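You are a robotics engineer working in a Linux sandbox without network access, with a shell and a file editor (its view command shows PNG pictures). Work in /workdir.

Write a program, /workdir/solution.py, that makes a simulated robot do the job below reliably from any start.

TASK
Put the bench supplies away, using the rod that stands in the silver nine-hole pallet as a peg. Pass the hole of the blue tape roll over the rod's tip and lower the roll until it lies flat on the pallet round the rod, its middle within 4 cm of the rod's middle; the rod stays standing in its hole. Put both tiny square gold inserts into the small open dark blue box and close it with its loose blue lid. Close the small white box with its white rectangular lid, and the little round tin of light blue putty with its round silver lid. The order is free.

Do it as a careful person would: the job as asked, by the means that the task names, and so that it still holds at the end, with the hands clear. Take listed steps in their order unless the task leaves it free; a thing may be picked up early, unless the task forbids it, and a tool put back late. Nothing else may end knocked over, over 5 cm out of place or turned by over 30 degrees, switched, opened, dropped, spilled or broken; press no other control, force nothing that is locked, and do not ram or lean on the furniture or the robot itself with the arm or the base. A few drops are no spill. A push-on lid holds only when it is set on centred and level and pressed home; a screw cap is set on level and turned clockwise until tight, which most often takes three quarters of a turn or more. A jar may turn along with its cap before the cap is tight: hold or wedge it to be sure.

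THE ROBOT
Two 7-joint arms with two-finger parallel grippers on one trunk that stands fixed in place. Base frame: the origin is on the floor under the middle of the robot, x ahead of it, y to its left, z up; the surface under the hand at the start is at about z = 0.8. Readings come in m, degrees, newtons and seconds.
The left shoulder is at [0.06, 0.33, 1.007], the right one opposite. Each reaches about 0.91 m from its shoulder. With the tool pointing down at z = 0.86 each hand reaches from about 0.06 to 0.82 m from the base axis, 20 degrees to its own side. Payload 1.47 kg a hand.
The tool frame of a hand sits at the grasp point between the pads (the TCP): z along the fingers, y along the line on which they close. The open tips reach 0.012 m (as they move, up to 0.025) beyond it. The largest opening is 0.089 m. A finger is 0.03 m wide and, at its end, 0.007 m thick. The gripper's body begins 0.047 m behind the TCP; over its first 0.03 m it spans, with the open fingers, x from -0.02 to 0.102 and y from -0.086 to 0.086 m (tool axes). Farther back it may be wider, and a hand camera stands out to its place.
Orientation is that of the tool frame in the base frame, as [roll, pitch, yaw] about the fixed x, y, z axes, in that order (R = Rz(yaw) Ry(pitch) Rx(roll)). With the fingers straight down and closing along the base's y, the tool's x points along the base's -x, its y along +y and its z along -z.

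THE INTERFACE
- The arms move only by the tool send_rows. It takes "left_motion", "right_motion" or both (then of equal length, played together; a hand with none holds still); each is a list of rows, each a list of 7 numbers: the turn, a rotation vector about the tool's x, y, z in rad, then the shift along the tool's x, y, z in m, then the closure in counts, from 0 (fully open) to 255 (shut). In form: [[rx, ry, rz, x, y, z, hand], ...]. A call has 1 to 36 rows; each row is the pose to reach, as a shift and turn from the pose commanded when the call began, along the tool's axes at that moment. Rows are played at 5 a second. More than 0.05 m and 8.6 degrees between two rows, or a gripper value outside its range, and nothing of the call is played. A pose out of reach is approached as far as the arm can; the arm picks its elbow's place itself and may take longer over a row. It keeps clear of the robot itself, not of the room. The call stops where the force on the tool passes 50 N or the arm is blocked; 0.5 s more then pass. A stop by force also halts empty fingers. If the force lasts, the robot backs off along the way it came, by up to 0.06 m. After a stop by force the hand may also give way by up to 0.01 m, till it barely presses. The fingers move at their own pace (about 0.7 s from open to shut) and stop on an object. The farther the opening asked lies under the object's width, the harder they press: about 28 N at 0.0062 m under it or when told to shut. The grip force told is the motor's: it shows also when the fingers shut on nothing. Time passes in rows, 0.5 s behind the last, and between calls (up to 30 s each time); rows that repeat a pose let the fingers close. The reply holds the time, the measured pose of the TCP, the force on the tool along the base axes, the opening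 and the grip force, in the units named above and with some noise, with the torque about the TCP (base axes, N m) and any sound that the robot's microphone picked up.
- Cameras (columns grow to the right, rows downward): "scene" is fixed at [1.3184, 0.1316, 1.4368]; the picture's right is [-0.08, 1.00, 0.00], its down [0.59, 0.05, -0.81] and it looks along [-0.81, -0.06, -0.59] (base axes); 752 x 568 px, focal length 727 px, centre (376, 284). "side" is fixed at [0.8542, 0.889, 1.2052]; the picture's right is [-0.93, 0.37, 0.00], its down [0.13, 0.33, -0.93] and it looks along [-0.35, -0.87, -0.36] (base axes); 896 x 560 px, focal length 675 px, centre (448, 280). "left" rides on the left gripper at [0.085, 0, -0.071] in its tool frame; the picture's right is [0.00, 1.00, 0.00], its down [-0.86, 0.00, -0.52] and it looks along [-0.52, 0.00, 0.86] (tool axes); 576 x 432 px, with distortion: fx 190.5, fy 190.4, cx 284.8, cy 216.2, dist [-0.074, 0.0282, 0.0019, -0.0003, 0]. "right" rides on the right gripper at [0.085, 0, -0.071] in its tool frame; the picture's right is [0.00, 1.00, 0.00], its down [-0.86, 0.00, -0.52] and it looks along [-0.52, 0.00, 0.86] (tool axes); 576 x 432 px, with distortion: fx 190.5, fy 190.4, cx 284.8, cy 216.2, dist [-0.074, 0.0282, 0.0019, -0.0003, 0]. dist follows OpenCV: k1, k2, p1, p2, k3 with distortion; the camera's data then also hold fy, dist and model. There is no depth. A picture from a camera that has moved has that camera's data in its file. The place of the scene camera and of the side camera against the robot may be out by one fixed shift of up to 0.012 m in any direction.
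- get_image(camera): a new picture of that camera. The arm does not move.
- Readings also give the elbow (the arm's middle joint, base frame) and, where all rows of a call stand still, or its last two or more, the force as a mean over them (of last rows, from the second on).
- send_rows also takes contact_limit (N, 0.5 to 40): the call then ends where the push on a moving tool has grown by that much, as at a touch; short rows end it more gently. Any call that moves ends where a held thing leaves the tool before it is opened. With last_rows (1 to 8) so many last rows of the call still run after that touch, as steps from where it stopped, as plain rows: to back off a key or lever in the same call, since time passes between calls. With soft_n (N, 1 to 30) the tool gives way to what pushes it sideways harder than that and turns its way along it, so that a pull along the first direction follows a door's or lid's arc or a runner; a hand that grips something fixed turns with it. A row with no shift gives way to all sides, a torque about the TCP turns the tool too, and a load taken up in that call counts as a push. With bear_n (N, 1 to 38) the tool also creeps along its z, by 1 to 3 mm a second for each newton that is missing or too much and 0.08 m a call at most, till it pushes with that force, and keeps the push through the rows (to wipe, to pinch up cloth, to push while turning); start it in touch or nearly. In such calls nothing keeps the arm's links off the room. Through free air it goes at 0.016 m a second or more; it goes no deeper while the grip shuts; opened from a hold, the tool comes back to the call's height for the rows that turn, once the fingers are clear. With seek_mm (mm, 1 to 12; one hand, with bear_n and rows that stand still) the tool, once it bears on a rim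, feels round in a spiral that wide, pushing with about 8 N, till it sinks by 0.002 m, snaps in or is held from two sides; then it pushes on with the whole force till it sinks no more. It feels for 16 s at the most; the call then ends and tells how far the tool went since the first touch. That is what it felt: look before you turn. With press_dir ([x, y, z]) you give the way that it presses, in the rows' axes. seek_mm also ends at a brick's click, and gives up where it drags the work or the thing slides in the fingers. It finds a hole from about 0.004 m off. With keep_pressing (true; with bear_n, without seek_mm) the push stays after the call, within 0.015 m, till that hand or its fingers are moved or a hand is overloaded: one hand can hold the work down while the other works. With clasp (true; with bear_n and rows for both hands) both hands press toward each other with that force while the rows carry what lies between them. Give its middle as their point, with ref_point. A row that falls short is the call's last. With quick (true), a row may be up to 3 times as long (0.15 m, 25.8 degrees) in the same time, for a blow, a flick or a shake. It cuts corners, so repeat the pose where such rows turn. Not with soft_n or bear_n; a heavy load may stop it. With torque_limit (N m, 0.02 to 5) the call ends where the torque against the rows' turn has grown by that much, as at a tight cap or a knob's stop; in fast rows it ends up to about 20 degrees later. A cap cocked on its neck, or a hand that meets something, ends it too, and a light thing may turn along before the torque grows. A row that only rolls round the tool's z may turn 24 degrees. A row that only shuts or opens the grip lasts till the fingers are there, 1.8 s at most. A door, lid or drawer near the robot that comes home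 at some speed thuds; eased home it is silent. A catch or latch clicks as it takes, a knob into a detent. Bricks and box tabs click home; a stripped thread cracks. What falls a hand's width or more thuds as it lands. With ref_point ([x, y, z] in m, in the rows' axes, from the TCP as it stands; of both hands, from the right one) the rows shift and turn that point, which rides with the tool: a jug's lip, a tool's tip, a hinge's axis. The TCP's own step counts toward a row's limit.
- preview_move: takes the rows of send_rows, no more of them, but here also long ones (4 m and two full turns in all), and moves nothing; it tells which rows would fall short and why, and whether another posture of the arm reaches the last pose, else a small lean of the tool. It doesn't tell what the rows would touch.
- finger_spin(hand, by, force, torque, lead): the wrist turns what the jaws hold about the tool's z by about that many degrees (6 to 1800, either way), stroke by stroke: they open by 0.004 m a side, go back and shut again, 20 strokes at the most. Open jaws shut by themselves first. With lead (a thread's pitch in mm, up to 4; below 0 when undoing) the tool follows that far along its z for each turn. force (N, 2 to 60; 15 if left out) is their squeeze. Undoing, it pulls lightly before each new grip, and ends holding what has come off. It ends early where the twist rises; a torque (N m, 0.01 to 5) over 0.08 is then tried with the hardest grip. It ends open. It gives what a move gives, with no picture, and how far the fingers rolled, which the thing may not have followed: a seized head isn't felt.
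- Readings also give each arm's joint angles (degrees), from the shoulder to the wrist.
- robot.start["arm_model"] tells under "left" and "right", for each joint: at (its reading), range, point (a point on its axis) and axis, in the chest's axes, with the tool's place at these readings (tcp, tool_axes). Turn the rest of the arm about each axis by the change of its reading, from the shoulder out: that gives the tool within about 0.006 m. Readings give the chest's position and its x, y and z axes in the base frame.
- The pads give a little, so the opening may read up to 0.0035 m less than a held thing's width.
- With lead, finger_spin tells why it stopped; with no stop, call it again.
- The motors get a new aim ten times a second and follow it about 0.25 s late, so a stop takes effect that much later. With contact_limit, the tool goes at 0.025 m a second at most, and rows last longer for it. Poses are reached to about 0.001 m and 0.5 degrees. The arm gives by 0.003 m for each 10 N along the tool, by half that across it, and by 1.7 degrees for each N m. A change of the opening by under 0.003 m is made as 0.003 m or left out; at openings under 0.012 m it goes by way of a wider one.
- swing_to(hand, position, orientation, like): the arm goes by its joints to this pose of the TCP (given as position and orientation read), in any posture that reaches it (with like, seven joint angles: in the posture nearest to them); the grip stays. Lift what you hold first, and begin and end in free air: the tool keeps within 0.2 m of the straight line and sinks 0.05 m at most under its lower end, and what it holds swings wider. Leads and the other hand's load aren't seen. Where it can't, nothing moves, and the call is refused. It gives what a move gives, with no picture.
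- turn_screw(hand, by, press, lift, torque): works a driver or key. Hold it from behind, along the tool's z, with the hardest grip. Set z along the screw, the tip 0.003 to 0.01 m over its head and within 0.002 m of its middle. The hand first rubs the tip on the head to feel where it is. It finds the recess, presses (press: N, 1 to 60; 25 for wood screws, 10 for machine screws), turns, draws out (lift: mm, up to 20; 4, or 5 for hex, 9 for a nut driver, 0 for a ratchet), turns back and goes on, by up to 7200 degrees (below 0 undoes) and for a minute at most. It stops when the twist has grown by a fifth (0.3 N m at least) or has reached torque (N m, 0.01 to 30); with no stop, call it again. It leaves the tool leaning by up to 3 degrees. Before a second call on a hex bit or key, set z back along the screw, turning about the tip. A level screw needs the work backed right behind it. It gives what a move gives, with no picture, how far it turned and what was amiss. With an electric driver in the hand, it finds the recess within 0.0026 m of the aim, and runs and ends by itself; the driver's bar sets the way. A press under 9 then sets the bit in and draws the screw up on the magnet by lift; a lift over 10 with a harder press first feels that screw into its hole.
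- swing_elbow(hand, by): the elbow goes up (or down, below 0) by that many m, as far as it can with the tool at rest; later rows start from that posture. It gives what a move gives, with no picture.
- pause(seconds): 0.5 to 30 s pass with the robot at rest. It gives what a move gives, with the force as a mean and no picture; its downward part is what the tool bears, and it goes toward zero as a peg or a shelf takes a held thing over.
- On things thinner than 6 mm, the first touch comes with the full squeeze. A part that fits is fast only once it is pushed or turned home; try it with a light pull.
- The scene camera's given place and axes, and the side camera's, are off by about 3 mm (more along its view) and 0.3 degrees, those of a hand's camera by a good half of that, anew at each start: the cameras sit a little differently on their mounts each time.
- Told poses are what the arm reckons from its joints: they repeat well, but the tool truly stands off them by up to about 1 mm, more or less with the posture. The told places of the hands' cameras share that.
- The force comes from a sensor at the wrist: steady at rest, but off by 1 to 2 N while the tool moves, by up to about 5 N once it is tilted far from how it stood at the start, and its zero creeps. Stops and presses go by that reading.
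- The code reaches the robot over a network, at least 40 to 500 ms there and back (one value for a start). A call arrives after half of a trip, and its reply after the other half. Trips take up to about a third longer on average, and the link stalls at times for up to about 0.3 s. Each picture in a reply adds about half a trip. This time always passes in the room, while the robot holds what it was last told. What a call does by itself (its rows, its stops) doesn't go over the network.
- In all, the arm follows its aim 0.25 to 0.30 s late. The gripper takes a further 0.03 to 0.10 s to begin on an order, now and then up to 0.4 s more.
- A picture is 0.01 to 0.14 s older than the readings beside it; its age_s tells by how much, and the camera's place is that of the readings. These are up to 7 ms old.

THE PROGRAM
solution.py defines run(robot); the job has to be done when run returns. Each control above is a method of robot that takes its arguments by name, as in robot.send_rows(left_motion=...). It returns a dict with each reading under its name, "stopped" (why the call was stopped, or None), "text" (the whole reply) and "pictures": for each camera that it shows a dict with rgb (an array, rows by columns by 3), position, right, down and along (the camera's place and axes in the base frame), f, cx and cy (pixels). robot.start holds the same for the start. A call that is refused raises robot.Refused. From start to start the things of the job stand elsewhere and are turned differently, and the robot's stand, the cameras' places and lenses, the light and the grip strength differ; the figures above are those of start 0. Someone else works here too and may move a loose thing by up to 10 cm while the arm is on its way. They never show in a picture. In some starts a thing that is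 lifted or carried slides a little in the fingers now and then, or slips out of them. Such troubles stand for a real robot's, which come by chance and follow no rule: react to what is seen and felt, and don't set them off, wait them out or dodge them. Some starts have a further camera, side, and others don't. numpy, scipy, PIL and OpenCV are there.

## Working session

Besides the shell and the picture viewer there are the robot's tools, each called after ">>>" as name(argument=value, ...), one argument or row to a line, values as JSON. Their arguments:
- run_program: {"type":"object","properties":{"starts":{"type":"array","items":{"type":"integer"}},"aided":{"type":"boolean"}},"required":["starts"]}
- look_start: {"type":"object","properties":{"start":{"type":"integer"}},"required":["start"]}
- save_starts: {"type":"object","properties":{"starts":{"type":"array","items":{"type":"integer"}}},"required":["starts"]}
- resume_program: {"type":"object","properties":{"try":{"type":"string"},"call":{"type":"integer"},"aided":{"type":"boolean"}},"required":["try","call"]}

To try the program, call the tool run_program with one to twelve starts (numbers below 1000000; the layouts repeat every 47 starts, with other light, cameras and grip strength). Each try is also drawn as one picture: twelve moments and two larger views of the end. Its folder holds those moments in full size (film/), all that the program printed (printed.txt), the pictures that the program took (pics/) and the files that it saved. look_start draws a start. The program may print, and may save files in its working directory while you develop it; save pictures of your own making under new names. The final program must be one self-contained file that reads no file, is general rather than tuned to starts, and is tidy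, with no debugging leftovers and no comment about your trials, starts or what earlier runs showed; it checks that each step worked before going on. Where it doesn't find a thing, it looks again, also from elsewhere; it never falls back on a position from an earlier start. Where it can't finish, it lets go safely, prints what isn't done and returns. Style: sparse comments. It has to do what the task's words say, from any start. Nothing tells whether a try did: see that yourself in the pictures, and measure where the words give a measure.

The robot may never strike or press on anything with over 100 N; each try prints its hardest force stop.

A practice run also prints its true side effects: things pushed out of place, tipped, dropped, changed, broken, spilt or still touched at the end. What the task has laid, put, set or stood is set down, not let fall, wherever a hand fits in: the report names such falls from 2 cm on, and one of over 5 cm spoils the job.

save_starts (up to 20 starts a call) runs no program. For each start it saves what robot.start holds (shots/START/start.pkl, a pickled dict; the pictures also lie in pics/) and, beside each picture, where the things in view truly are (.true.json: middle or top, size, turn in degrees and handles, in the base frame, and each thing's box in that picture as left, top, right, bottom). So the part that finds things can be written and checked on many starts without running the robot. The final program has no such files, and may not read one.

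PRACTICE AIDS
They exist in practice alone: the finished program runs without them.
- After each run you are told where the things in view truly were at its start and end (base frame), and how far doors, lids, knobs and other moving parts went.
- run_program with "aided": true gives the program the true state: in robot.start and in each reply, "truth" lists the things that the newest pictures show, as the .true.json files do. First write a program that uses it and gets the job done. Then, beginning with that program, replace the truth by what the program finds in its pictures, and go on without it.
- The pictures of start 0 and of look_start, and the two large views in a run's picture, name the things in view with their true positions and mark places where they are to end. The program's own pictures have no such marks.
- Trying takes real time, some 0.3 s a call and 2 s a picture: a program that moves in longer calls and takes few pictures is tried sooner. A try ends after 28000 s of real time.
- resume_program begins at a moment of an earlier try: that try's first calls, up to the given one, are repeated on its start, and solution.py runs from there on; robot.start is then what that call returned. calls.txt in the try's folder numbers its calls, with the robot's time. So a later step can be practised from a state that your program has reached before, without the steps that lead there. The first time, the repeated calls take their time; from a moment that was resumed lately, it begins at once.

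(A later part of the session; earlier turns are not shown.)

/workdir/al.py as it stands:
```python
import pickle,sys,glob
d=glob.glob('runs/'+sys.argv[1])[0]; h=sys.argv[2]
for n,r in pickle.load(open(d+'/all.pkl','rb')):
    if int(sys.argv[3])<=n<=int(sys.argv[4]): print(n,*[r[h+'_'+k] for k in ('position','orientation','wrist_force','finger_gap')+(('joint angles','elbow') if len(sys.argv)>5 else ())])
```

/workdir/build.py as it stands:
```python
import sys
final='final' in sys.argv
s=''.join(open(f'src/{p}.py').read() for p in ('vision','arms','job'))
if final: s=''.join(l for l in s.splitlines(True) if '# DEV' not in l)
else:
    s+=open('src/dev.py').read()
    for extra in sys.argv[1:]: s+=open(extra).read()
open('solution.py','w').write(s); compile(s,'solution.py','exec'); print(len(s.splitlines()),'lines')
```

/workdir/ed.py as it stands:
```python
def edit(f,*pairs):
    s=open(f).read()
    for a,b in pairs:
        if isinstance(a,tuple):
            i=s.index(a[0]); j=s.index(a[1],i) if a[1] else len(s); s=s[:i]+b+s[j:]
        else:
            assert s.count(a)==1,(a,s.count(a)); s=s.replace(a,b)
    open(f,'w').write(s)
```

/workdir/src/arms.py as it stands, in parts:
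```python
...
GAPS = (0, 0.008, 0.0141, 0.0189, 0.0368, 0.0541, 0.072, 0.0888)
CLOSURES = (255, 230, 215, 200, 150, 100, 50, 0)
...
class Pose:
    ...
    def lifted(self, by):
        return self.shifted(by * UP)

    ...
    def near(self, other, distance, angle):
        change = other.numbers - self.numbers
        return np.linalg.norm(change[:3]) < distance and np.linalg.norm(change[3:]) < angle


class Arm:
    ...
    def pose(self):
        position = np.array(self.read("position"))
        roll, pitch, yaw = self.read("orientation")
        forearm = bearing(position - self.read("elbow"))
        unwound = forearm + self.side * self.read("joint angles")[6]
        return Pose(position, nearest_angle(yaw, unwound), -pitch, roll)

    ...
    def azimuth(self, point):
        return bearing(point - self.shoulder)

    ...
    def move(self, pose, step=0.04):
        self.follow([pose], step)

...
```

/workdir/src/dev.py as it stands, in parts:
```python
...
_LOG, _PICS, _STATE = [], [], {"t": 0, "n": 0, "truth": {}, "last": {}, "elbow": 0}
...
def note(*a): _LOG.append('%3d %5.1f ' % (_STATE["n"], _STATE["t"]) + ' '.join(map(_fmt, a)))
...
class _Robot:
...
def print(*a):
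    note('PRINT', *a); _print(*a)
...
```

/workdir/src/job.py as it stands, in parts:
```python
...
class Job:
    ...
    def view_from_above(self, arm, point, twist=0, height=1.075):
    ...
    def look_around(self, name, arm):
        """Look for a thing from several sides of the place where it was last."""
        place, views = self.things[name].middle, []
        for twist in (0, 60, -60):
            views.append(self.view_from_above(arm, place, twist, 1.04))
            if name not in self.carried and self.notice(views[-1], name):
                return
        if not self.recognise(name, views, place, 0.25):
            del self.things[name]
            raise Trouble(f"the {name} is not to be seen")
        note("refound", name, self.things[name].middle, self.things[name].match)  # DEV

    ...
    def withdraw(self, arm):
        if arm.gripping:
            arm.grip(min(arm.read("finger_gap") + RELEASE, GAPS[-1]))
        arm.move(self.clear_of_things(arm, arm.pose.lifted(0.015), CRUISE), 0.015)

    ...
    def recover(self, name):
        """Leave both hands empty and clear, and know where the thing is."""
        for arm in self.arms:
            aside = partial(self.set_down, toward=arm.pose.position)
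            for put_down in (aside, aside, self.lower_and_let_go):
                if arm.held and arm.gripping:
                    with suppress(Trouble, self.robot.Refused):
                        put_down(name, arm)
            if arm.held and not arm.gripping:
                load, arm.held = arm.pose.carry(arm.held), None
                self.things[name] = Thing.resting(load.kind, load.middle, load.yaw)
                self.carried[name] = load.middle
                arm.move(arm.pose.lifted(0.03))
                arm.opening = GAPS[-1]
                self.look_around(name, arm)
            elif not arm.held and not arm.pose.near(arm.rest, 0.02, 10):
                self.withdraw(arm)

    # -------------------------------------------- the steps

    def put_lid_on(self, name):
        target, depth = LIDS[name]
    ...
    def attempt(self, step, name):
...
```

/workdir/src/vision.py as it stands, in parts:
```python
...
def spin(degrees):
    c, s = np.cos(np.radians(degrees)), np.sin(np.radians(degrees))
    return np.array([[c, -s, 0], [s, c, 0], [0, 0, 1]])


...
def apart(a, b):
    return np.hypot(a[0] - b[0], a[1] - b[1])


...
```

>>> run_program(
  starts=[58,62,24,4,13,30],
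  aided=true,
)

```text
start 58: the program ran to its end; ended at 295 s after 174 calls; force stops 0; side effects: none; picture: runs/013_start58/film.png
truly, at the start (base frame, m): masking tape middle [0.698, -0.109, 0.812], turned 33.0 degrees; aluminium rod pallet middle [0.741, -0.311, 0.833], turned -85.0 degrees; square carbide insert middle [0.797, 0.299, 0.802], turned -17.0 degrees; insert box middle [0.695, 0.134, 0.823], turned -80.0 degrees; square carbide insert middle [0.712, 0.201, 0.802], turned -146.0 degrees; label box middle [0.538, 0.133, 0.822], turned -19.0 degrees; putty tin middle [0.472, -0.068, 0.806], turned 50.0 degrees; putty tin lid middle [0.42, -0.088, 0.803], turned 180.0 degrees; label box lid middle [0.42, 0.042, 0.806], turned -180.0 degrees; insert box lid middle [0.42, 0.172, 0.806], turned -180.0 degrees; ruby tipped master pin middle [0.43, -0.38, 0.852], turned -180.0 degrees; master pin stand middle [0.43, -0.38, 0.82], turned -180.0 degrees; carbide rod blank middle [0.696, -0.278, 0.894], turned -85.0 degrees
truly, at the end (base frame, m): masking tape middle [0.688, -0.296, 0.877], turned -5.0 degrees; aluminium rod pallet middle [0.741, -0.311, 0.833], turned -85.0 degrees; square carbide insert middle [0.694, 0.137, 0.809], turned -80.0 degrees; insert box middle [0.697, 0.13, 0.823], turned -80.0 degrees; square carbide insert middle [0.691, 0.134, 0.804], turned -112.0 degrees; label box middle [0.539, 0.132, 0.822], turned -19.0 degrees; putty tin middle [0.474, -0.067, 0.806], turned 51.0 degrees; ruby tipped master pin middle [0.43, -0.38, 0.852], turned -180.0 degrees; machine hatch door middle [0.44, -0.545, 1.366], slid to 0.0 (shut 0.0, open 0.37); master pin stand middle [0.43, -0.38, 0.82],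 turned -180.0 degrees; felt oiling block middle [0.44, 0.5, 0.812], turned -165.0 degrees; carbide rod blank middle [0.696, -0.278, 0.894], turned -85.0 degrees; label box lid middle [0.539, 0.132, 0.84], turned 161.0 degrees; measuring spindle middle [0.4, -0.72, 1.124], turned to 0.0 degrees (shut 0.0, open 360.0); putty tin lid middle [0.474, -0.067, 0.81], turned 176.0 degrees
truly, parts that move: machine hatch door slides from 0 (shut) to 370 (open) mm: 0 at the start, 0 to 0 on the way, 0 at the end; measuring spindle turns from 0 (shut) to 360 (open) degrees: 0 at the start, 0 to 0 on the way, 0 at the end; spare key turns from 0 (shut) to 360 (open) degrees: 0 at the start, 0 to 0 on the way, 0 at the end; log-in key turns from 0 (shut) to 90 (open) degrees: 90 at the start, 90 to 90 on the way, 90 at the end; machine emergency stop slides from 0 (shut) to 6 (open) mm: 0 at the start, 0 to 0 on the way, 0 at the end; measure start button slides from 0 (shut) to 3 (open) mm: -0 at the start, -0 to -0 on the way, -0 at the end; mode switch turns from 0 (shut) to 60 (open) degrees: 0 at the start, 0 to 0 on the way, 0 at the end
All is put away.

start 62: the program ran to its end; ended at 350 s after 177 calls; force stops 0; side effects: none; picture: runs/013_start62/film.png
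truly, at the start (base frame, m): masking tape middle [0.601, -0.106, 0.812], turned 87.0 degrees; aluminium rod pallet middle [0.748, -0.395, 0.833], turned -61.0 degrees; square carbide insert middle [0.797, 0.112, 0.802], turned -3.0 degrees; insert box middle [0.665, 0.22, 0.823], turned 119.0 degrees; square carbide insert middle [0.736, 0.225, 0.802], turned -90.0 degrees; label box middle [0.51, 0.029, 0.822], turned 38.0 degrees; putty tin middle [0.484, -0.199, 0.806], turned 112.0 degrees; insert box lid middle [0.42, 0.129, 0.806], turned 180.0 degrees; putty tin lid middle [0.42, -0.131, 0.803], turned 180.0 degrees; felt oiling block middle [0.44, 0.45, 0.812], turned -165.0 degrees; label box lid middle [0.42, -0.001, 0.806], turned 180.0 degrees; ruby tipped master pin middle [0.43, -0.43, 0.852], turned 180.0 degrees; master pin stand middle [0.43, -0.43, 0.82], turned 180.0 degrees; rubber stamp middle [0.45, 0.6, 0.839], turned -100.0 degrees
truly, at the end (base frame, m): masking tape middle [0.704, -0.367, 0.877], turned 7.0 degrees; aluminium rod pallet middle [0.748, -0.395, 0.833], turned -61.0 degrees; square carbide insert middle [0.665, 0.222, 0.808], turned -64.0 degrees; insert box middle [0.665, 0.223, 0.823], turned 119.0 degrees; square carbide insert middle [0.663, 0.23, 0.804], turned -61.0 degrees; label box middle [0.51, 0.029, 0.822], turned 38.0 degrees; putty tin middle [0.487, -0.198, 0.806], turned 112.0 degrees; ruby tipped master pin middle [0.43, -0.43, 0.852], turned 180.0 degrees; master pin stand middle [0.43, -0.43, 0.82], turned 180.0 degrees; felt oiling block middle [0.44, 0.45, 0.812], turned -165.0 degrees; machine hatch door middle [0.44, -0.596, 1.366], slid to 0.0 (shut 0.0, open 0.37); putty tin lid middle [0.487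, -0.198, 0.81], turned -176.0 degrees; carbide rod blank middle [0.693, -0.383, 0.894], turned -61.0 degrees; insert box lid middle [0.665, 0.223, 0.843], turned 119.0 degrees; label box lid middle [0.51, 0.029, 0.84], turned -142.0 degrees; bench brush middle [0.667, 0.547, 0.822], turned -160.0 degrees
truly, parts that move: machine hatch door slides from 0 (shut) to 370 (open) mm: 0 at the start, 0 to 0 on the way, 0 at the end; measuring spindle turns from 0 (shut) to 360 (open) degrees: 0 at the start, 0 to 0 on the way, 0 at the end; demagnetiser lid turns from 0 (shut) to 105 (open) degrees: -0 at the start, -0 to -0 on the way, -0 at the end; spare key turns from 0 (shut) to 360 (open) degrees: 0 at the start, 0 to 0 on the way, 0 at the end; log-in key turns from 0 (shut) to 90 (open) degrees: 90 at the start, 90 to 90 on the way, 90 at the end; machine emergency stop slides from 0 (shut) to 6 (open) mm: 0 at the start, 0 to 0 on the way, 0 at the end; measure start button slides from 0 (shut) to 3 (open) mm: -0 at the start, -0 to -0 on the way, -0 at the end
All is put away.

start 24: the program ran to its end; ended at 532 s after 413 calls; force stops 0; side effects: none; picture: runs/013_start24/film.png
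truly, at the start (base frame, m): masking tape middle [0.583, -0.012, 0.812], turned 4.0 degrees; aluminium rod pallet middle [0.643, -0.351, 0.833], turned -51.0 degrees; square carbide insert middle [0.656, 0.252, 0.802], turned -80.0 degrees; insert box middle [0.737, 0.313, 0.823], turned 72.0 degrees; square carbide insert middle [0.749, 0.038, 0.802], turned -32.0 degrees; label box middle [0.552, 0.221, 0.822], turned -8.0 degrees; putty tin middle [0.41, -0.083, 0.806], turned -24.0 degrees; insert box lid middle [0.42, 0.285, 0.806], turned 180.0 degrees; label box lid middle [0.42, 0.155, 0.806], turned 180.0 degrees; putty tin lid middle [0.42, 0.025, 0.803], turned 180.0 degrees; felt oiling block middle [0.44, 0.5, 0.812], turned -165.0 degrees; carbide rod blank middle [0.587, -0.348, 0.894], turned -51.0 degrees; ruby tipped master pin middle [0.43, -0.38, 0.852], turned 180.0 degrees; master pin stand middle [0.43, -0.38, 0.82], turned 180.0 degrees
truly, at the end (base frame, m): masking tape middle [0.595, -0.331, 0.877], turned -110.0 degrees; aluminium rod pallet middle [0.643, -0.351, 0.833], turned -51.0 degrees; square carbide insert middle [0.736, 0.312, 0.804], turned -78.0 degrees; insert box middle [0.737, 0.313, 0.823], turned 72.0 degrees; square carbide insert middle [0.734, 0.12, 0.802], turned -18.0 degrees; label box middle [0.553, 0.221, 0.822], turned -8.0 degrees; putty tin middle [0.411, -0.082, 0.806], turned -25.0 degrees; carbide rod blank middle [0.587, -0.348, 0.894], turned -51.0 degrees; ruby tipped master pin middle [0.43, -0.38, 0.852], turned 180.0 degrees; machine hatch door middle [0.44, -0.546, 1.366], slid to 0.0 (shut 0.0, open 0.37); master pin stand middle [0.43, -0.38, 0.82], turned 180.0 degrees; insert box lid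 middle [0.42, 0.285, 0.806], turned 180.0 degrees; label box lid middle [0.553, 0.221, 0.84], turned 172.0 degrees; felt oiling block middle [0.44, 0.5, 0.812], turned -165.0 degrees; measuring spindle middle [0.4, -0.72, 1.124], turned to 0.0 degrees (shut 0.0, open 360.0); putty tin lid middle [0.411, -0.082, 0.81], turned 176.0 degrees
truly, parts that move: machine hatch door slides from 0 (shut) to 370 (open) mm: 0 at the start, 0 to 0 on the way, 0 at the end; measuring spindle turns from 0 (shut) to 360 (open) degrees: 0 at the start, 0 to 0 on the way, 0 at the end; station power selector turns from 0 (shut) to 60 (open) degrees: 60 at the start, 60 to 60 on the way, 60 at the end; spare key turns from 0 (shut) to 360 (open) degrees: 0 at the start, 0 to 0 on the way, 0 at the end; log-in key turns from 0 (shut) to 90 (open) degrees: 90 at the start, 90 to 90 on the way, 90 at the end
second insert: it slipped from the fingers
second insert: the fingers did not get the second insert
second insert: the fingers did not get the second insert
tape roll: it slipped from the fingers
tape roll: it slipped from the fingers
second insert: the fingers did not get the second insert
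second insert: the second insert could not be brought into view
second insert: the second insert could not be brought into view
second insert: the second insert could not be brought into view
second insert: the fingers did not get the second insert
second insert: the second insert could not be brought into view
Not done: second insert, blue lid

start 4: the program ran to its end; ended at 329 s after 172 calls; force stops 0; side effects: none; picture: runs/013_start4/film.png
truly, at the start (base frame, m): masking tape middle [0.756, -0.19, 0.812], turned 75.0 degrees; aluminium rod pallet middle [0.584, -0.436, 0.833], turned -178.0 degrees; square carbide insert middle [0.765, 0.128, 0.802], turned -61.0 degrees; insert box middle [0.587, 0.286, 0.823], turned 67.0 degrees; square carbide insert middle [0.734, 0.277, 0.802], turned -113.0 degrees; label box middle [0.565, 0.201, 0.822], turned -172.0 degrees; putty tin middle [0.623, 0.065, 0.806], turned 93.0 degrees; insert box lid middle [0.42, 0.245, 0.806], turned 180.0 degrees; label box lid middle [0.42, 0.115, 0.806], turned 180.0 degrees; putty tin lid middle [0.42, -0.015, 0.803], turned 180.0 degrees; felt oiling block middle [0.44, 0.45, 0.812], turned -165.0 degrees; carbide rod blank middle [0.62, -0.392, 0.894], turned -178.0 degrees; rubber stamp middle [0.45, 0.6, 0.839], turned -100.0 degrees
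truly, at the end (base frame, m): masking tape middle [0.604, -0.394, 0.877], turned 76.0 degrees; aluminium rod pallet middle [0.584, -0.436, 0.833], turned -178.0 degrees; square carbide insert middle [0.579, 0.285, 0.804], turned -79.0 degrees; insert box middle [0.588, 0.286, 0.823], turned 68.0 degrees; square carbide insert middle [0.592, 0.287, 0.804], turned -79.0 degrees; label box middle [0.566, 0.2, 0.822], turned -172.0 degrees; putty tin middle [0.624, 0.064, 0.806], turned 94.0 degrees; ruby tipped master pin middle [0.43, -0.43, 0.852], turned 180.0 degrees; carbide rod blank middle [0.62, -0.392, 0.894], turned -178.0 degrees; master pin stand middle [0.43, -0.43, 0.82], turned 180.0 degrees; insert box lid middle [0.588, 0.286, 0.843], turned -112.0 degrees; machine hatch door middle [0.44, -0.596, 1.366], slid to 0.0 (shut 0.0, open 0.37); felt oiling block middle [0.44, 0.45, 0.812], turned -165.0 degrees; label box lid middle [0.566, 0.2, 0.84], turned -172.0 degrees; rubber stamp middle [0.45, 0.6, 0.839], turned -100.0 degrees; bench brush middle [0.667, 0.547, 0.822], turned -160.0 degrees
truly, parts that move: machine hatch door slides from 0 (shut) to 370 (open) mm: 0 at the start, 0 to 0 on the way, 0 at the end; spare key turns from 0 (shut) to 360 (open) degrees: 0 at the start, 0 to 0 on the way, 0 at the end; log-in key turns from 0 (shut) to 90 (open) degrees: 90 at the start, 90 to 90 on the way, 90 at the end; measure start button slides from 0 (shut) to 3 (open) mm: -0 at the start, -0 to -0 on the way, -0 at the end
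All is put away.

start 13: the program ran to its end; ended at 293 s after 174 calls; force stops 0; side effects: none; picture: runs/013_start13/film.png
truly, at the start (base frame, m): masking tape middle [0.663, -0.193, 0.812], turned 143.0 degrees; aluminium rod pallet middle [0.685, -0.39, 0.833], turned -153.0 degrees; square carbide insert middle [0.559, 0.056, 0.802], turned 158.0 degrees; insert box middle [0.632, 0.162, 0.823], turned 63.0 degrees; square carbide insert middle [0.754, 0.07, 0.802], turned 165.0 degrees; label box middle [0.684, 0.083, 0.822], turned 53.0 degrees; putty tin middle [0.497, -0.121, 0.806], turned -48.0 degrees; putty tin lid middle [0.386, -0.08, 0.803], turned 180.0 degrees; label box lid middle [0.386, 0.05, 0.806], turned 180.0 degrees; insert box lid middle [0.386, 0.18, 0.806], turned 180.0 degrees; ruby tipped master pin middle [0.43, -0.43, 0.852], turned 180.0 degrees; master pin stand middle [0.43, -0.43, 0.82], turned 180.0 degrees; carbide rod blank middle [0.699, -0.335, 0.894], turned -153.0 degrees; felt oiling block middle [0.44, 0.45, 0.812], turned -165.0 degrees
truly, at the end (base frame, m): masking tape middle [0.682, -0.334, 0.877], turned 144.0 degrees; aluminium rod pallet middle [0.685, -0.39, 0.833], turned -153.0 degrees; square carbide insert middle [0.62, 0.17, 0.808], turned 130.0 degrees; insert box middle [0.632, 0.162, 0.823], turned 62.0 degrees; square carbide insert middle [0.628, 0.166, 0.804], turned -29.0 degrees; label box middle [0.685, 0.082, 0.822], turned 53.0 degrees; putty tin middle [0.496, -0.118, 0.806], turned -49.0 degrees; ruby tipped master pin middle [0.43, -0.43, 0.852], turned 180.0 degrees; master pin stand middle [0.43, -0.43, 0.82], turned 180.0 degrees; machine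 hatch door middle [0.44, -0.596, 1.366], slid to 0.0 (shut 0.0, open 0.37); felt oiling block middle [0.44, 0.45, 0.812], turned -165.0 degrees; carbide rod blank middle [0.699, -0.335, 0.894], turned -153.0 degrees; insert box lid middle [0.632, 0.162, 0.843], turned -118.0 degrees; putty tin lid middle [0.496, -0.118, 0.81], turned 176.0 degrees; rubber stamp middle [0.45, 0.6, 0.839], turned -100.0 degrees; chuck jaw middle [0.4, -0.757, 1.145], slid to -0.0 (shut 0.0, open 0.003)
truly, parts that move: machine hatch door slides from 0 (shut) to 370 (open) mm: 0 at the start, 0 to 0 on the way, 0 at the end; chuck jaw slides from 0 (shut) to 3 (open) mm: -0 at the start, -0 to -0 on the way, -0 at the end; measuring spindle turns from 0 (shut) to 360 (open) degrees: 0 at the start, 0 to 0 on the way, 0 at the end; spare key turns from 0 (shut) to 360 (open) degrees: 0 at the start, 0 to 0 on the way, 0 at the end; log-in key turns from 0 (shut) to 90 (open) degrees: 90 at the start, 90 to 90 on the way, 90 at the end
All is put away.

start 30: the program ran to its end; ended at 271 s after 165 calls; force stops 0; side effects: none; picture: runs/013_start30/film.png
truly, at the start (base frame, m): masking tape middle [0.556, -0.511, 0.812], turned 134.0 degrees; aluminium rod pallet middle [0.258, -0.651, 0.833], turned -161.0 degrees; square carbide insert middle [0.641, -0.453, 0.802], turned -134.0 degrees; insert box middle [0.572, -0.313, 0.823], turned -2.0 degrees; square carbide insert middle [0.754, -0.478, 0.802], turned 47.0 degrees; label box middle [0.6, -0.177, 0.822], turned 1.0 degrees; putty tin middle [0.375, -0.448, 0.806], turned -51.0 degrees; carbide rod blank middle [0.279, -0.599, 0.894], turned -161.0 degrees; putty tin lid middle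 [0.339, -0.325, 0.803], turned 135.0 degrees; insert box lid middle [0.523, -0.141, 0.806], turned 135.0 degrees; label box lid middle [0.431, -0.233, 0.806], turned 135.0 degrees; felt oiling block middle [0.629, -0.064, 0.812], turned 150.0 degrees; steel setting block middle [0.629, -0.618, 0.811], turned 135.0 degrees
truly, at the end (base frame, m): masking tape middle [0.293, -0.612, 0.877], turned -6.0 degrees; aluminium rod pallet middle [0.258, -0.651, 0.833], turned -161.0 degrees; square carbide insert middle [0.582, -0.313, 0.808], turned -94.0 degrees; insert box middle [0.575, -0.313, 0.823], turned -3.0 degrees; square carbide insert middle [0.574, -0.314, 0.804], turned 86.0 degrees; label box middle [0.598, -0.181, 0.822], turned 1.0 degrees; putty tin middle [0.377, -0.449, 0.806], turned -47.0 degrees; insert box lid middle [0.575, -0.313, 0.843], turned 177.0 degrees; putty tin lid middle [0.377, -0.449, 0.81], turned 135.0 degrees; label box lid middle [0.598, -0.181, 0.84], turned -179.0 degrees; carbide rod blank middle [0.279, -0.599, 0.894], turned -161.0 degrees
truly, parts that move: station power selector turns from 0 (shut) to 60 (open) degrees: 60 at the start, 60 to 60 on the way, 60 at the end; ink pad lid turns from 0 (shut) to 180 (open) degrees: 180 at the start, 180 to 180 on the way, 180 at the end; reset button slides from 0 (shut) to 4 (open) mm: -0 at the start, -0 to -0 on the way, -0 at the end; demagnetiser lid turns from 0 (shut) to 105 (open) degrees: -0 at the start, -0 to -0 on the way, -0 at the end
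All is put away.
```

```bash
cd /workdir && cat > sm.sh <<'E'
#!/bin/bash
# summary of the notes of a run
for d in runs/$1_start*; do echo "== $d"; grep -E "${2:->>|PRINT|moved|unseen|refit|refound|missed|press home|end cpu|MISSING|INJECT}" $d/notes.txt | grep -v -E "swing_elbow|All is put" | sed -E "s/send_rows \{'bear_n': 14, 'seek_mm': 3\}/seek/; s/gain, or is held from two sides//; s/\.0000/0/g; s/^ *([0-9]+) +[0-9.]+ +/\1 /" | cut -c1-${3:-150}; done
E
chmod +x sm.sh; ./sm.sh 013
```

```text
== runs/013_start13
53 refit .9805 False -> .9766 [.0020 .0005 .0015] [0 -1.040 -0]
80 >> seek d bears a {'the right went': [-0.0016, 0.0029, -0.0008]}
120 refit .7883 False -> .8063 [.0025 .0007 0] [0 -1.9 0]
146 >> seek d bears a {'the left went': [0.0, 0.0, -0.0092]}
174 end cpu 21.5 elbow -.3841
== runs/013_start24
119 >> send_rows {} left hand): the held thing left the tool {}
119 PRINT second insert: it slipped from the fingers
129 refound second insert [.7330 .1250 .8244] 1.000
132 moved second insert .0104
141 PRINT second insert: the fingers did not get the second insert
152 PRINT second insert: the fingers did not get the second insert
167 >> send_rows {} ight hand): the held thing left the tool {}
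167 PRINT tape roll: it slipped from the fingers
177 refound tape roll [.5932 .0086 .8133] .9951
188 >> send_rows {} ight hand): the held thing left the tool {'heard': 'thud'}
188 PRINT tape roll: it slipped from the fingers
198 refound tape roll [.5953 -.1717 .8132] 1.000
235 PRINT second insert: the fingers did not get the second insert
276 PRINT second insert: the second insert could not be brought into view
313 PRINT second insert: the second insert could not be brought into view
352 PRINT second insert: the second insert could not be brought into view
373 PRINT second insert: the fingers did not get the second insert
410 PRINT second insert: the second insert could not be brought into view
413 PRINT Not done: second insert, blue lid
413 end cpu 40.8 elbow -.3749
== runs/013_start30
50 >> seek d bears a {'the right went': [-0.0033, -0.0051, -0.0095]}
70 >> seek d bears a {'the right went': [0.0007, -0.0001, -0.0047]}
86 refit .7371 False -> .7308 [.0006 .0015 -.0016] [-0 .9424 0]
108 refit 1.000 False -> 1.000 [-.0022 .0008 .0007] [-0 -.5769 0]
165 end cpu 19.7 elbow -.3711
== runs/013_start4
78 >> seek d bears a {'the left went': [0.0001, -0.0004, -0.0065]}
94 refit .7573 False -> .7593 [.0011 -.0020 -.0009] [-0 -1.044 0]
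116 refit .9454 False -> .9778 [.0025 -.0013 -.0016] [-0 4.3 0]
142 >> seek d bears a {'the left went': [-0.0009, 0.001, -0.0093]}
172 end cpu 18.8 elbow -.3370
== runs/013_start58
80 >> seek d bears a {'the right went': [0.0008, -0.0004, -0.0018]}
102 refit .8603 True -> 1.000 [-.0001 .0002 -0] [-0 -4.5 0]
146 >> seek d bears a {'the left went': [0.0029, -0.0027, -0.0096]}
174 end cpu 21.7 elbow -.3490
== runs/013_start62
57 >> seek d bears a {'the left went': [-0.0003, -0.0001, -0.0008]}
75 refit .7427 False -> .7667 [-.0012 -.0014 .0024] [0 .7018 -0]
147 >> seek d bears a {'the left went': [0.0003, 0.0037, -0.0097]}
177 end cpu 22.4 elbow -.4001
```

```bash
cd /workdir && python3 al.py 013_start24 left 118 119; python3 al.py 013_start24 right 166 167;  python3 al.py 013_start24 right 187 188; grep -E '^(118|119|166|167|187|188) ' runs/013_start24/calls.txt; python3 - <<'E'
from ed import edit
edit('src/job.py',
('''        for twist in (0, 60, -60):
            views.append(self.view_from_above(arm, place, twist, 1.04))
''','''        for twist in (0, 60, -60):
            eye = place + spin(arm.azimuth(place))[:, 1] * 0.08 * np.sign(twist)
            views.append(self.view_from_above(arm, eye, twist, 1.04))
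'''),
('''                arm.move(arm.pose.lifted(0.03))
                arm.opening = GAPS[-1]
                self.look_around(name, arm)
            elif not arm.held and not arm.pose.near(arm.rest, 0.02, 10):
                self.withdraw(arm)
''','''            if not arm.held and not arm.pose.near(arm.rest, 0.02, 10):
                self.withdraw(arm)
                if name in self.carried and name in self.things:
                    arm.opening = GAPS[-1]
                    self.look_around(name, arm)
'''))
E
cat > exp/inject.py <<'E'

import random
_INJ = {"p": 0.5, "late": 0.0, "armed": False, "left": 99}
_base = _Robot.__getattr__
def _inject(s, name):
    call = _base(s, name)
    if name != 'send_rows': return call
    def send(**kw):
        key = next(k for k in kw if k.endswith('_motion')); hand = key.split('_')[0]; rows = kw[key]
        gap = _STATE["last"][hand + '_finger_gap']; shut = rows[0][6] > 254
        holding = shut and gap > 0.003 and _STATE["last"][hand + '_finger_force'] > 5
        first = holding and _INJ["armed"]
        _INJ["armed"] = shut and not holding
        if holding and 'bear_n' not in kw and _INJ["left"] > 0 and random.random() < (_INJ["p"] if first else _INJ["late"]):
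            _INJ["left"] -= 1
            k = random.randrange(min(len(rows), 16)); c = float(np.interp(gap + 0.008, GAPS, CLOSURES))
            note("INJECT row", k, "of", len(rows), "first" if first else "late")
            rows = rows[:k] + [r[:6] + [c] for r in (rows + rows[-1:] * 3)[k:k + 3]]
            call(**{**kw, key: rows})
            rep = call(**{key: [[0] * 6 + [255]] * 2}); rep['stopped'] = 'left'
            return rep
        return call(**kw)
    return send
_Robot.__getattr__ = _inject
_look_around = Job.look_around
def _la(self, name, arm):
    place = self.things[name].middle
    try: _look_around(self, name, arm)
    finally:
        c = [t for t in _STATE["truth"].get('insert' if 'insert' in name else name, [])][:2]
        t = min(c, key=lambda t: apart(t['centre'], place))
        f = self.things.get(name)
        note("INJECT truth", name, t['centre'], 'tilt', t.get('tilt'), 'err', None if f is None else float(np.linalg.norm(f.middle - t['centre'])))
Job.look_around = _la
E
cat > exp/drops.py <<'E'

def _run(robot):
    job = Job(robot); _INJ["p"] = 1
    for name, step in (("white lid", job.put_lid_on), ("tin lid", job.put_lid_on), ("first insert", job.put_insert_in), ("second insert", job.put_insert_in), ("blue lid", job.put_lid_on), ("tape roll", job.put_tape_on)):
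        _INJ["left"] = 2
        for _ in range(4):
            if name not in job.put_away and (name in job.things or name not in job.carried):
                job.attempt(step, name)
    print(job.put_away)
E
python3 build.py exp/inject.py exp/drops.py
```

```text
118 [0.7504, 0.0378, 0.8289] [179.5, -24.1, -31.3] [0.1, 0.2, 0.0] 0.0127
119 [0.7409, 0.1585, 0.8901] [179.9, -17.2, -12.0] [0.1, 0.0, -0.1] 0.0
166 [0.5499, 0.0181, 0.8337] [-179.7, -24.0, 40.1] [-0.6, 0.2, 0.9] 0.0211
167 [0.5614, -0.0293, 0.8942] [-179.8, -24.4, 25.2] [-0.4, 0.4, 0.6] 0.0
187 [0.5595, 0.0408, 0.834] [179.9, -24.1, 40.1] [-0.3, 0.7, 0.8] 0.0211
188 [0.6008, -0.1632, 0.9424] [-179.6, -24.0, -19.7] [-0.3, 0.3, 0.0] 0.0
118 189.1 s send_rows
119 191.3 s send_rows
166 259.0 s send_rows
167 260.5 s send_rows
187 290.4 s send_rows
188 293.3 s send_rows
1453 lines
```

>>> run_program(
  starts=[12,16,19,22],
  aided=true,
)

```text
start 12: the program ran to its end; ended at 728 s after 428 calls; force stops 0; side effects: none; picture: runs/014_start12/film.png
truly, at the start (base frame, m): masking tape middle [0.66, 0.053, 0.812], turned -33.0 degrees; aluminium rod pallet middle [0.743, -0.311, 0.833], turned -121.0 degrees; square carbide insert middle [0.722, 0.151, 0.802], turned -63.0 degrees; insert box middle [0.598, 0.174, 0.823], turned -173.0 degrees; square carbide insert middle [0.683, 0.333, 0.802], turned -40.0 degrees; label box middle [0.594, 0.348, 0.822], turned 56.0 degrees; putty tin middle [0.571, -0.17, 0.806], turned 170.0 degrees; putty tin lid middle [0.42, 0.017, 0.803], turned 180.0 degrees; insert box lid middle [0.42, 0.277, 0.806], turned 180.0 degrees; label box lid middle [0.42, 0.147, 0.806], turned 180.0 degrees; felt oiling block middle [0.44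, 0.45, 0.812], turned -165.0 degrees; carbide rod blank middle [0.726, -0.257, 0.894], turned -121.0 degrees
truly, at the end (base frame, m): masking tape middle [0.712, -0.266, 0.877], turned -58.0 degrees; aluminium rod pallet middle [0.743, -0.311, 0.833], turned -121.0 degrees; square carbide insert middle [0.589, 0.17, 0.804], turned -84.0 degrees; insert box middle [0.596, 0.172, 0.823], turned -174.0 degrees; square carbide insert middle [0.683, 0.331, 0.806], turned 138.0 degrees; label box middle [0.595, 0.348, 0.822], turned 56.0 degrees; putty tin middle [0.573, -0.169, 0.806], turned 172.0 degrees; carbide rod blank middle [0.726, -0.257, 0.894], turned -121.0 degrees; putty tin lid middle [0.573, -0.169, 0.81], turned 168.0 degrees; ruby tipped master pin middle [0.43, -0.43, 0.852], turned 180.0 degrees; master pin stand middle [0.43, -0.43, 0.82], turned 180.0 degrees; label box lid middle [0.595, 0.348, 0.84], turned -124.0 degrees; felt oiling block middle [0.44, 0.45, 0.812], turned -165.0 degrees; insert box lid middle [0.596, 0.172, 0.843], turned -174.0 degrees; steel setting block middle [0.832, 0.016, 0.811], turned 180.0 degrees; rubber stamp middle [0.45, 0.6, 0.839], turned -100.0 degrees
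truly, parts that move: machine hatch door slides from 0 (shut) to 370 (open) mm: 0 at the start, 0 to 0 on the way, 0 at the end; measuring spindle turns from 0 (shut) to 360 (open) degrees: 0 at the start, 0 to 0 on the way, 0 at the end; station power selector turns from 0 (shut) to 60 (open) degrees: 60 at the start, 60 to 60 on the way, 60 at the end; demag button slides from 0 (shut) to 4 (open) mm: -0 at the start, -0 to -0 on the way, -0 at the end; demagnetiser lid turns from 0 (shut) to 105 (open) degrees: -0 at the start, -0 to -0 on the way, -0 at the end; spare key turns from 0 (shut) to 360 (open) degrees: 0 at the start, 0 to 0 on the way, 0 at the end
white lid: it slipped from the fingers
white lid: it slipped from the fingers
tin lid: it slipped from the fingers
tin lid: it slipped from the fingers
first insert: it slipped from the fingers
first insert: it slipped from the fingers
first insert: the first insert is not between the fingers
second insert: it slipped from the fingers
second insert: the second insert is not to be seen
blue lid: it slipped from the fingers
blue lid: it slipped from the fingers
tape roll: it slipped from the fingers
tape roll: it slipped from the fingers
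{'white lid', 'putty tin', 'white box', 'blue lid', 'tin lid', 'tape roll', 'blue box', 'first insert'}

start 16: the program ran to its end; ended at 979 s after 565 calls; force stops 0; side effects: none; picture: runs/014_start16/film.png
truly, at the start (base frame, m): masking tape middle [0.716, 0.054, 0.812], turned 71.0 degrees; aluminium rod pallet middle [0.721, -0.174, 0.833], turned -160.0 degrees; square carbide insert middle [0.806, 0.294, 0.802], turned 126.0 degrees; insert box middle [0.69, 0.328, 0.823], turned 97.0 degrees; square carbide insert middle [0.76, 0.168, 0.802], turned 36.0 degrees; label box middle [0.666, 0.204, 0.822], turned -104.0 degrees; putty tin middle [0.516, 0.099, 0.806], turned -99.0 degrees; insert box lid middle [0.42, 0.293, 0.806], turned 180.0 degrees; felt oiling block middle [0.44, 0.5, 0.812], turned -165.0 degrees; putty tin lid middle [0.42, 0.033, 0.803], turned 180.0 degrees; label box lid middle [0.42, 0.163, 0.806], turned 180.0 degrees; carbide rod blank middle [0.741, -0.121, 0.894], turned -160.0 degrees; rubber stamp middle [0.45, 0.65, 0.839], turned -100.0 degrees; bench brush middle [0.667, 0.597, 0.822], turned -160.0 degrees; ruby tipped master pin middle [0.43, -0.38, 0.852], turned 180.0 degrees; master pin stand middle [0.43, -0.38, 0.82], turned 180.0 degrees
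truly, at the end (base frame, m): masking tape middle [0.779, -0.105, 0.853], turned -32.0 degrees; aluminium rod pallet middle [0.721, -0.174, 0.833], turned -160.0 degrees; square carbide insert middle [0.655, 0.311, 0.804], turned 105.0 degrees; insert box middle [0.65, 0.309, 0.823], turned 91.0 degrees; square carbide insert middle [0.641, 0.309, 0.804], turned -165.0 degrees; label box middle [0.666, 0.201, 0.822], turned -105.0 degrees; putty tin middle [0.52, 0.098, 0.806], turned -99.0 degrees; carbide rod blank middle [0.74, -0.122, 0.894], turned -160.0 degrees; steel setting block middle [0.832, 0.031, 0.811], turned 180.0 degrees; putty tin lid middle [0.523, 0.097, 0.815], turned -115.0 degrees; ruby tipped master pin middle [0.43, -0.38, 0.852], turned 180.0 degrees; label box lid middle [0.666, 0.201, 0.84], turned -105.0 degrees; master pin stand middle [0.43, -0.38, 0.82], turned 180.0 degrees; felt oiling block middle [0.44, 0.5, 0.812], turned -165.0 degrees; insert box lid middle [0.581, 0.278, 0.806], turned 174.0 degrees; rubber stamp middle [0.45, 0.65, 0.839], turned -100.0 degrees
truly, parts that move: machine hatch door slides from 0 (shut) to 370 (open) mm: 0 at the start, 0 to 0 on the way, 0 at the end; demagnetiser lid turns from 0 (shut) to 105 (open) degrees: -0 at the start, -0 to -0 on the way, -0 at the end; station power selector turns from 0 (shut) to 60 (open) degrees: 60 at the start, 60 to 60 on the way, 60 at the end; reset button slides from 0 (shut) to 4 (open) mm: -0 at the start, -0 to -0 on the way, -0 at the end; demag button slides from 0 (shut) to 4 (open) mm: -0 at the start, -0 to -0 on the way, -0 at the end; stop button slides from 0 (shut) to 4 (open) mm: -0 at the start, -0 to -0 on the way, -0 at the end; blow button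 slides from 0 (shut) to 4 (open) mm: -0 at the start, -0 to -0 on the way, -0 at the end
white lid: it slipped from the fingers
white lid: it slipped from the fingers
tin lid: it slipped from the fingers
tin lid: it slipped from the fingers
first insert: it slipped from the fingers
first insert: it slipped from the fingers
second insert: it slipped from the fingers
second insert: it slipped from the fingers
blue lid: it slipped from the fingers
blue lid: it slipped from the fingers
blue lid: the blue lid does not go on
blue lid: the blue lid does not go on
tape roll: it slipped from the fingers
tape roll: it slipped from the fingers
{'first insert', 'white box', 'tin lid', 'putty tin', 'white lid', 'second insert'}

start 19: the program ran to its end; ended at 790 s after 483 calls; force stops 0; side effects: masking tape was dropped, not set down; picture: runs/014_start19/film.png
truly, at the start (base frame, m): masking tape middle [0.668, -0.013, 0.812], turned 93.0 degrees; aluminium rod pallet middle [0.591, -0.234, 0.833], turned -61.0 degrees; square carbide insert middle [0.749, 0.133, 0.802], turned 113.0 degrees; insert box middle [0.659, 0.314, 0.823], turned -58.0 degrees; square carbide insert middle [0.714, 0.275, 0.802], turned -114.0 degrees; label box middle [0.561, 0.083, 0.822], turned -129.0 degrees; putty tin middle [0.534, -0.049, 0.806], turned 164.0 degrees; carbide rod blank middle [0.536, -0.221, 0.894], turned -61.0 degrees; putty tin lid middle [0.42, -0.014, 0.803], turned 180.0 degrees; insert box lid middle [0.42, 0.246, 0.806], turned 180.0 degrees; felt oiling block middle [0.44, 0.45, 0.812], turned -165.0 degrees; label box lid middle [0.42, 0.116, 0.806], turned 180.0 degrees; rubber stamp middle [0.45, 0.6, 0.839], turned -100.0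 degrees
truly, at the end (base frame, m): masking tape middle [0.546, -0.206, 0.877], turned 57.0 degrees; aluminium rod pallet middle [0.591, -0.234, 0.833], turned -61.0 degrees; square carbide insert middle [0.659, 0.328, 0.804], turned 142.0 degrees; insert box middle [0.653, 0.321, 0.823], turned -69.0 degrees; square carbide insert middle [0.718, 0.275, 0.802], turned -116.0 degrees; label box middle [0.561, 0.083, 0.822], turned -130.0 degrees; putty tin middle [0.536, -0.051, 0.806], turned 163.0 degrees; carbide rod blank middle [0.536, -0.221, 0.894], turned -61.0 degrees; putty tin lid middle [0.536, -0.051, 0.81], turned -174.0 degrees; ruby tipped master pin middle [0.43, -0.43, 0.852], turned 180.0 degrees; label box lid middle [0.526, 0.112, 0.826], turned -130.0 degrees; master pin stand middle [0.43, -0.43, 0.82], turned 180.0 degrees; machine hatch door middle [0.44, -0.596, 1.366], slid to 0.0 (shut 0.0, open 0.37); steel setting block middle [0.832, -0.016, 0.811], turned 180.0 degrees; measuring spindle middle [0.4, -0.77, 1.124], turned to 0.0 degrees (shut 0.0, open 360.0)
truly, parts that move: machine hatch door slides from 0 (shut) to 370 (open) mm: 0 at the start, 0 to 0 on the way, 0 at the end; measuring spindle turns from 0 (shut) to 360 (open) degrees: 0 at the start, 0 to 0 on the way, 0 at the end; demagnetiser lid turns from 0 (shut) to 105 (open) degrees: -0 at the start, -0 to -0 on the way, -0 at the end
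white lid: it slipped from the fingers
white lid: it slipped from the fingers
white lid: the white lid is not to be seen
tin lid: it slipped from the fingers
tin lid: it slipped from the fingers
first insert: it slipped from the fingers
first insert: the fingers did not get the first insert
first insert: the fingers did not get the first insert
first insert: the fingers did not get the first insert
second insert: it slipped from the fingers
second insert: the fingers did not get the second insert
second insert: the fingers did not get the second insert
second insert: the fingers did not get the second insert
blue lid: it slipped from the fingers
blue lid: it slipped from the fingers
tape roll: it slipped from the fingers
tape roll: it slipped from the fingers
{'putty tin', 'blue lid', 'blue box', 'tin lid', 'tape roll'}

start 22: the program ran to its end; ended at 709 s after 451 calls; force stops 0; side effects: none; picture: runs/014_start22/film.png
truly, at the start (base frame, m): masking tape middle [0.624, 0.118, 0.812], turned 68.0 degrees; aluminium rod pallet middle [0.532, -0.246, 0.833], turned -114.0 degrees; square carbide insert middle [0.748, 0.182, 0.802], turned -37.0 degrees; insert box middle [0.54, 0.262, 0.823], turned -37.0 degrees; square carbide insert middle [0.542, 0.334, 0.802], turned 29.0 degrees; label box middle [0.624, 0.294, 0.822], turned 135.0 degrees; putty tin middle [0.478, -0.024, 0.806], turned -107.0 degrees; carbide rod blank middle [0.509, -0.195, 0.894], turned -114.0 degrees; felt oiling block middle [0.44, 0.45, 0.812], turned -165.0 degrees; putty tin lid middle [0.42, 0.042, 0.803], turned 180.0 degrees; insert box lid middle [0.42, 0.302, 0.806], turned 180.0 degrees; rubber stamp middle [0.45, 0.6, 0.839], turned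 -100.0 degrees; label box lid middle [0.42, 0.172, 0.806], turned 180.0 degrees; bench brush middle [0.667, 0.547, 0.822], turned -160.0 degrees; ink pad lid middle [0.465, 0.727, 0.803], turned to 180.0 degrees (shut 0.0, open 180.0); ruby tipped master pin middle [0.43, -0.43, 0.852], turned 180.0 degrees
truly, at the end (base frame, m): masking tape middle [0.496, -0.206, 0.877], turned 59.0 degrees; aluminium rod pallet middle [0.532, -0.246, 0.833], turned -114.0 degrees; square carbide insert middle [0.539, 0.262, 0.804], turned -31.0 degrees; insert box middle [0.543, 0.261, 0.823], turned -36.0 degrees; square carbide insert middle [0.552, 0.268, 0.808], turned -119.0 degrees; label box middle [0.624, 0.294, 0.822], turned 135.0 degrees; putty tin middle [0.416, -0.061, 0.806], turned -107.0 degrees; carbide rod blank middle [0.509, -0.195, 0.894], turned -114.0 degrees; putty tin lid middle [0.416, -0.061, 0.81], turned 176.0 degrees; ruby tipped master pin middle [0.43, -0.43, 0.852], turned 180.0 degrees; master pin stand middle [0.43, -0.43, 0.82], turned 180.0 degrees; insert box lid middle [0.543, 0.261, 0.843], turned 144.0 degrees; label box lid middle [0.494, 0.252, 0.806], turned -179.0 degrees; felt oiling block middle [0.44, 0.45, 0.812], turned -165.0 degrees; rubber stamp middle [0.45, 0.6, 0.839], turned -100.0 degrees; bench brush middle [0.667, 0.547, 0.822], turned -160.0 degrees
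truly, parts that move: ink pad lid turns from 0 (shut) to 180 (open) degrees: 180 at the start, 180 to 180 on the way, 180 at the end; machine hatch door slides from 0 (shut) to 370 (open) mm: 0 at the start, 0 to 0 on the way, 0 at the end; demagnetiser lid turns from 0 (shut) to 105 (open) degrees: -0 at the start, -0 to -0 on the way, -0 at the end; station power selector turns from 0 (shut) to 60 (open) degrees: 60 at the start, 60 to 60 on the way, 60 at the end
white lid: it slipped from the fingers
white lid: the white lid is not between the fingers
white lid: the white lid is not between the fingers
white lid: the white lid is not between the fingers
tin lid: it slipped from the fingers
tin lid: it slipped from the fingers
first insert: it slipped from the fingers
first insert: it slipped from the fingers
second insert: it slipped from the fingers
second insert: it slipped from the fingers
blue lid: it slipped from the fingers
blue lid: it slipped from the fingers
tape roll: it slipped from the fingers
tape roll: it slipped from the fingers
{'blue lid', 'tin lid', 'first insert', 'second insert', 'putty tin', 'blue box', 'tape roll'}
```

```bash
cd /workdir && ./sm.sh 014 'INJECT|PRINT|>>|moved|unseen|missed|press home|MISSING' | grep -v 'slipped from' | sed -E 's/INJECT //' | tr '\n' '|' | sed 's/==/\n==/g'
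```

```text
== runs/014_start12|50 row 0 of 14 first|62 truth white lid [.4190 .1480 .8060] tilt 0 err .0007|72 row 2 of 14 first|84 truth white lid [.4210 .1500 .8060] tilt 0 err .0005|117 row 2 of 13 first|129 truth tin lid [.4210 .0140 .8030] tilt 0 err .0008|139 row 8 of 13 first|151 truth tin lid [.4880 -.1100 .8030] tilt 0 err .0010|184 row 4 of 10 first|196 truth first insert [.6730 .1600 .8020] tilt 0 err .0011|206 row 5 of 8 first|218 truth first insert [.6250 .1690 .8020] tilt 0 err .1584|221 moved first insert .0192|227 PRINT first insert: the first insert is not between the fingers|237 truth first insert [.6830 .3330 .8020] tilt 0 err .1723|269 row 2 of 12 first|281 truth second insert [.6830 .3310 .8060] tilt 90 err .1636|284 unseen second insert|293 truth second insert [.5950 .1730 .8040] tilt 180 err None|293 PRINT second insert: the second insert is not to be seen|304 row 3 of 11 first|316 truth blue lid [.4450 .2550 .8060] tilt 0 err .0009|326 row 6 of 10 first|338 truth blue lid [.5050 .2050 .8060] tilt 0 err .0007|355 >> seek d bears a {'the left went': [-0.0028, -0.0013, -0.0098]}|371 row 3 of 18 first|383 truth tape roll [.6650 .0220 .8120] tilt 0 err .0023|393 row 1 of 17 first|405 truth tape roll [.6680 .0140 .8120] tilt 0 err .0018|428 PRINT {'white lid', 'putty tin', 'white box', 'blue lid', 'tin lid', 'tape roll', 'blue box', 'first insert'}|
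== runs/014_start16|50 row 7 of 13 first|62 truth white lid [.5240 .1900 .8060] tilt 0 err .0005|72 row 4 of 8 first|84 truth white lid [.5900 .2100 .8060] tilt 0 err .0001|101 >> seek  {'the left went': [-0.0011, -0.001, -0.0001]}|125 row 1 of 8 first|137 truth tin lid [.4190 .0300 .8030] tilt 0 err .0004|147 row 4 of 8 first|159 truth tin lid [.4260 .0990 .8030] tilt 180 err .0002|176 >> seek  {'the left went': [0.0037, 0.001, 0.0]}|197 press home True -.0001 True|209 row 2 of 12 first|221 truth first insert [.7640 .1730 .8020] tilt 0 err .0008|231 row 4 of 11 first|243 truth first insert [.8060 .2940 .8020] tilt 0 err .1253|275 row 4 of 9 first|287 truth second insert [.6820 .3270 .8040] tilt 180 err .0693|297 row 0 of 8 first|309 truth second insert [.7470 .3050 .8020] tilt 180 err .0008|341 row 14 of 16 first|353 truth blue lid [.6320 .3220 .8060] tilt 0 err .0003|363 row 5 of 6 first|375 truth blue lid [.6490 .3810 .8060] tilt 180 err .0003|393 >> seek  {'the left went': [0.0027, 0.0015, -0.0002]}|399 moved blue box .0076|405 >> seek  {'the left went': [-0.0026, 0.0008, 0.0001]}|411 moved blue box .0108|417 >> seek  {'the left went': [0.0016, 0.0032, -0.0003]}|429 >> seek  {'the left went': [-0.0005, 0.0029, -0.0001]}|432 PRINT blue lid: the blue lid does not go on|447 truth blue lid [.5940 .2870 .8060] tilt 180 err .0001|450 moved blue box .0088|464 >> seek  {'the left went': [0.0027, 0.0019, -0.0002]}|476 >> seek  {'the left went': [0.0031, 0.0012, -0.0001]}|482 moved blue box .0103|488 >> seek  {'the left went': [-0.0002, 0.0036, -0.0001]}|494 moved blue box .0116|500 >> seek  {'the left went': [0.0, 0.0037, -0.0001]}|503 PRINT blue lid: the blue lid does not go on|518 truth blue lid [.5810 .2780 .8060] tilt 180 err .0003|531 row 10 of 13 first|543 truth tape roll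 [.6890 .0280 .8120] tilt 180 err .0009|553 row 9 of 13 first|565 truth tape roll [.7790 -.1050 .8530] tilt 119 err None|565 PRINT {'first insert', 'white box', 'tin lid', 'putty tin', 'white lid', 'second insert'}|
== runs/014_start19|50 row 6 of 10 first|62 truth white lid [.4890 .1160 .8060] tilt 0 err .0009|72 row 5 of 6 first|84 truth white lid [.5260 .1120 .8260] tilt 53 err .0088|87 unseen white lid|96 truth white lid [.5260 .1120 .8260] tilt 53 err None|96 PRINT white lid: the white lid is not to be seen|108 row 0 of 7 first|120 truth tin lid [.4200 -.0140 .8030] tilt 0 err .0007|131 row 1 of 7 first|143 truth tin lid [.4230 -.0130 .8030] tilt 0 err .0007|175 row 11 of 12 first|187 truth first insert [.6650 .3200 .8040] tilt 0 err .0653|199 PRINT first insert: the fingers did not get the first insert|209 truth first insert [.7140 .2750 .8020] tilt 0 err .0054|221 PRINT first insert: the fingers did not get the first insert|231 truth first insert [.7140 .2750 .8020] tilt 0 err .0054|243 PRINT first insert: the fingers did not get the first insert|253 truth first insert [.7140 .2750 .8020] tilt 0 err .0055|263 row 1 of 8 first|275 truth second insert [.7180 .2750 .8020] tilt 0 err .0105|278 moved second insert .0068|287 PRINT second insert: the fingers did not get the second insert|297 truth second insert [.7180 .2750 .8020] tilt 0 err .0104|312 PRINT second insert: the fingers did not get the second insert|322 truth second insert [.7180 .2750 .8020] tilt 0 err .0104|338 PRINT second insert: the fingers did not get the second insert|348 truth second insert [.7180 .2750 .8020] tilt 0 err .0104|358 row 11 of 13 first|370 truth blue lid [.6220 .3490 .8060] tilt 0 err .0006|373 moved second insert .0036|380 row 3 of 6 first|392 truth blue lid [.6370 .3580 .8060] tilt 0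 err .0007|410 >> seek d bears a {'the left went': [-0.0033, 0.0014, -0.0099]}|423 row 0 of 15 first|435 truth tape roll [.6690 -.0120 .8120] tilt 0 err .0018|445 row 13 of 15 first|457 truth tape roll [.5520 -.2070 .8770] tilt 1 err .0012|483 PRINT {'putty tin', 'blue lid', 'blue box', 'tin lid', 'tape roll'}|
== runs/014_start22|50 row 6 of 13 first|62 truth white lid [.4940 .2520 .8060] tilt 0 err .0007|69 PRINT white lid: the white lid is not between the fingers|79 truth white lid [.4940 .2520 .8060] tilt 0 err .0003|86 PRINT white lid: the white lid is not between the fingers|96 truth white lid [.4940 .2520 .8060] tilt 0 err .0001|103 PRINT white lid: the white lid is not between the fingers|113 truth white lid [.4940 .2520 .8060] tilt 0 err .0003|126 row 4 of 8 first|138 truth tin lid [.4230 .0100 .8030] tilt 0 err .0007|141 moved putty tin .0753|151 row 2 of 8 first|163 truth tin lid [.4120 .0120 .8030] tilt 0 err .0012|196 row 0 of 13 first|208 truth first insert [.7470 .1820 .8020] tilt 0 err .0006|218 row 4 of 13 first|230 truth first insert [.7000 .1990 .8020] tilt 0 err .0005|262 row 1 of 12 first|274 truth second insert [.5440 .3340 .8020] tilt 0 err .0009|284 row 7 of 15 first|296 truth second insert [.5390 .3080 .8020] tilt 180 err .0011|329 row 2 of 8 first|341 truth blue lid [.4270 .3010 .8060] tilt 0 err .0003|351 row 4 of 8 first|363 truth blue lid [.4460 .3010 .8060] tilt 0 err .0007|380 >> seek d bears a {'the left went': [-0.0004, -0.0002, -0.0007]}|396 row 7 of 19 first|408 truth tape roll [.5890 -.0050 .8120] tilt 0 err .0019|418 row 1 of 15 first|430 truth tape roll [.5950 -.0030 .8120] tilt 0 err .0019|451 PRINT {'blue lid', 'tin lid', 'first insert', 'second insert', 'putty tin', 'blue box', 'tape roll'}|
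```

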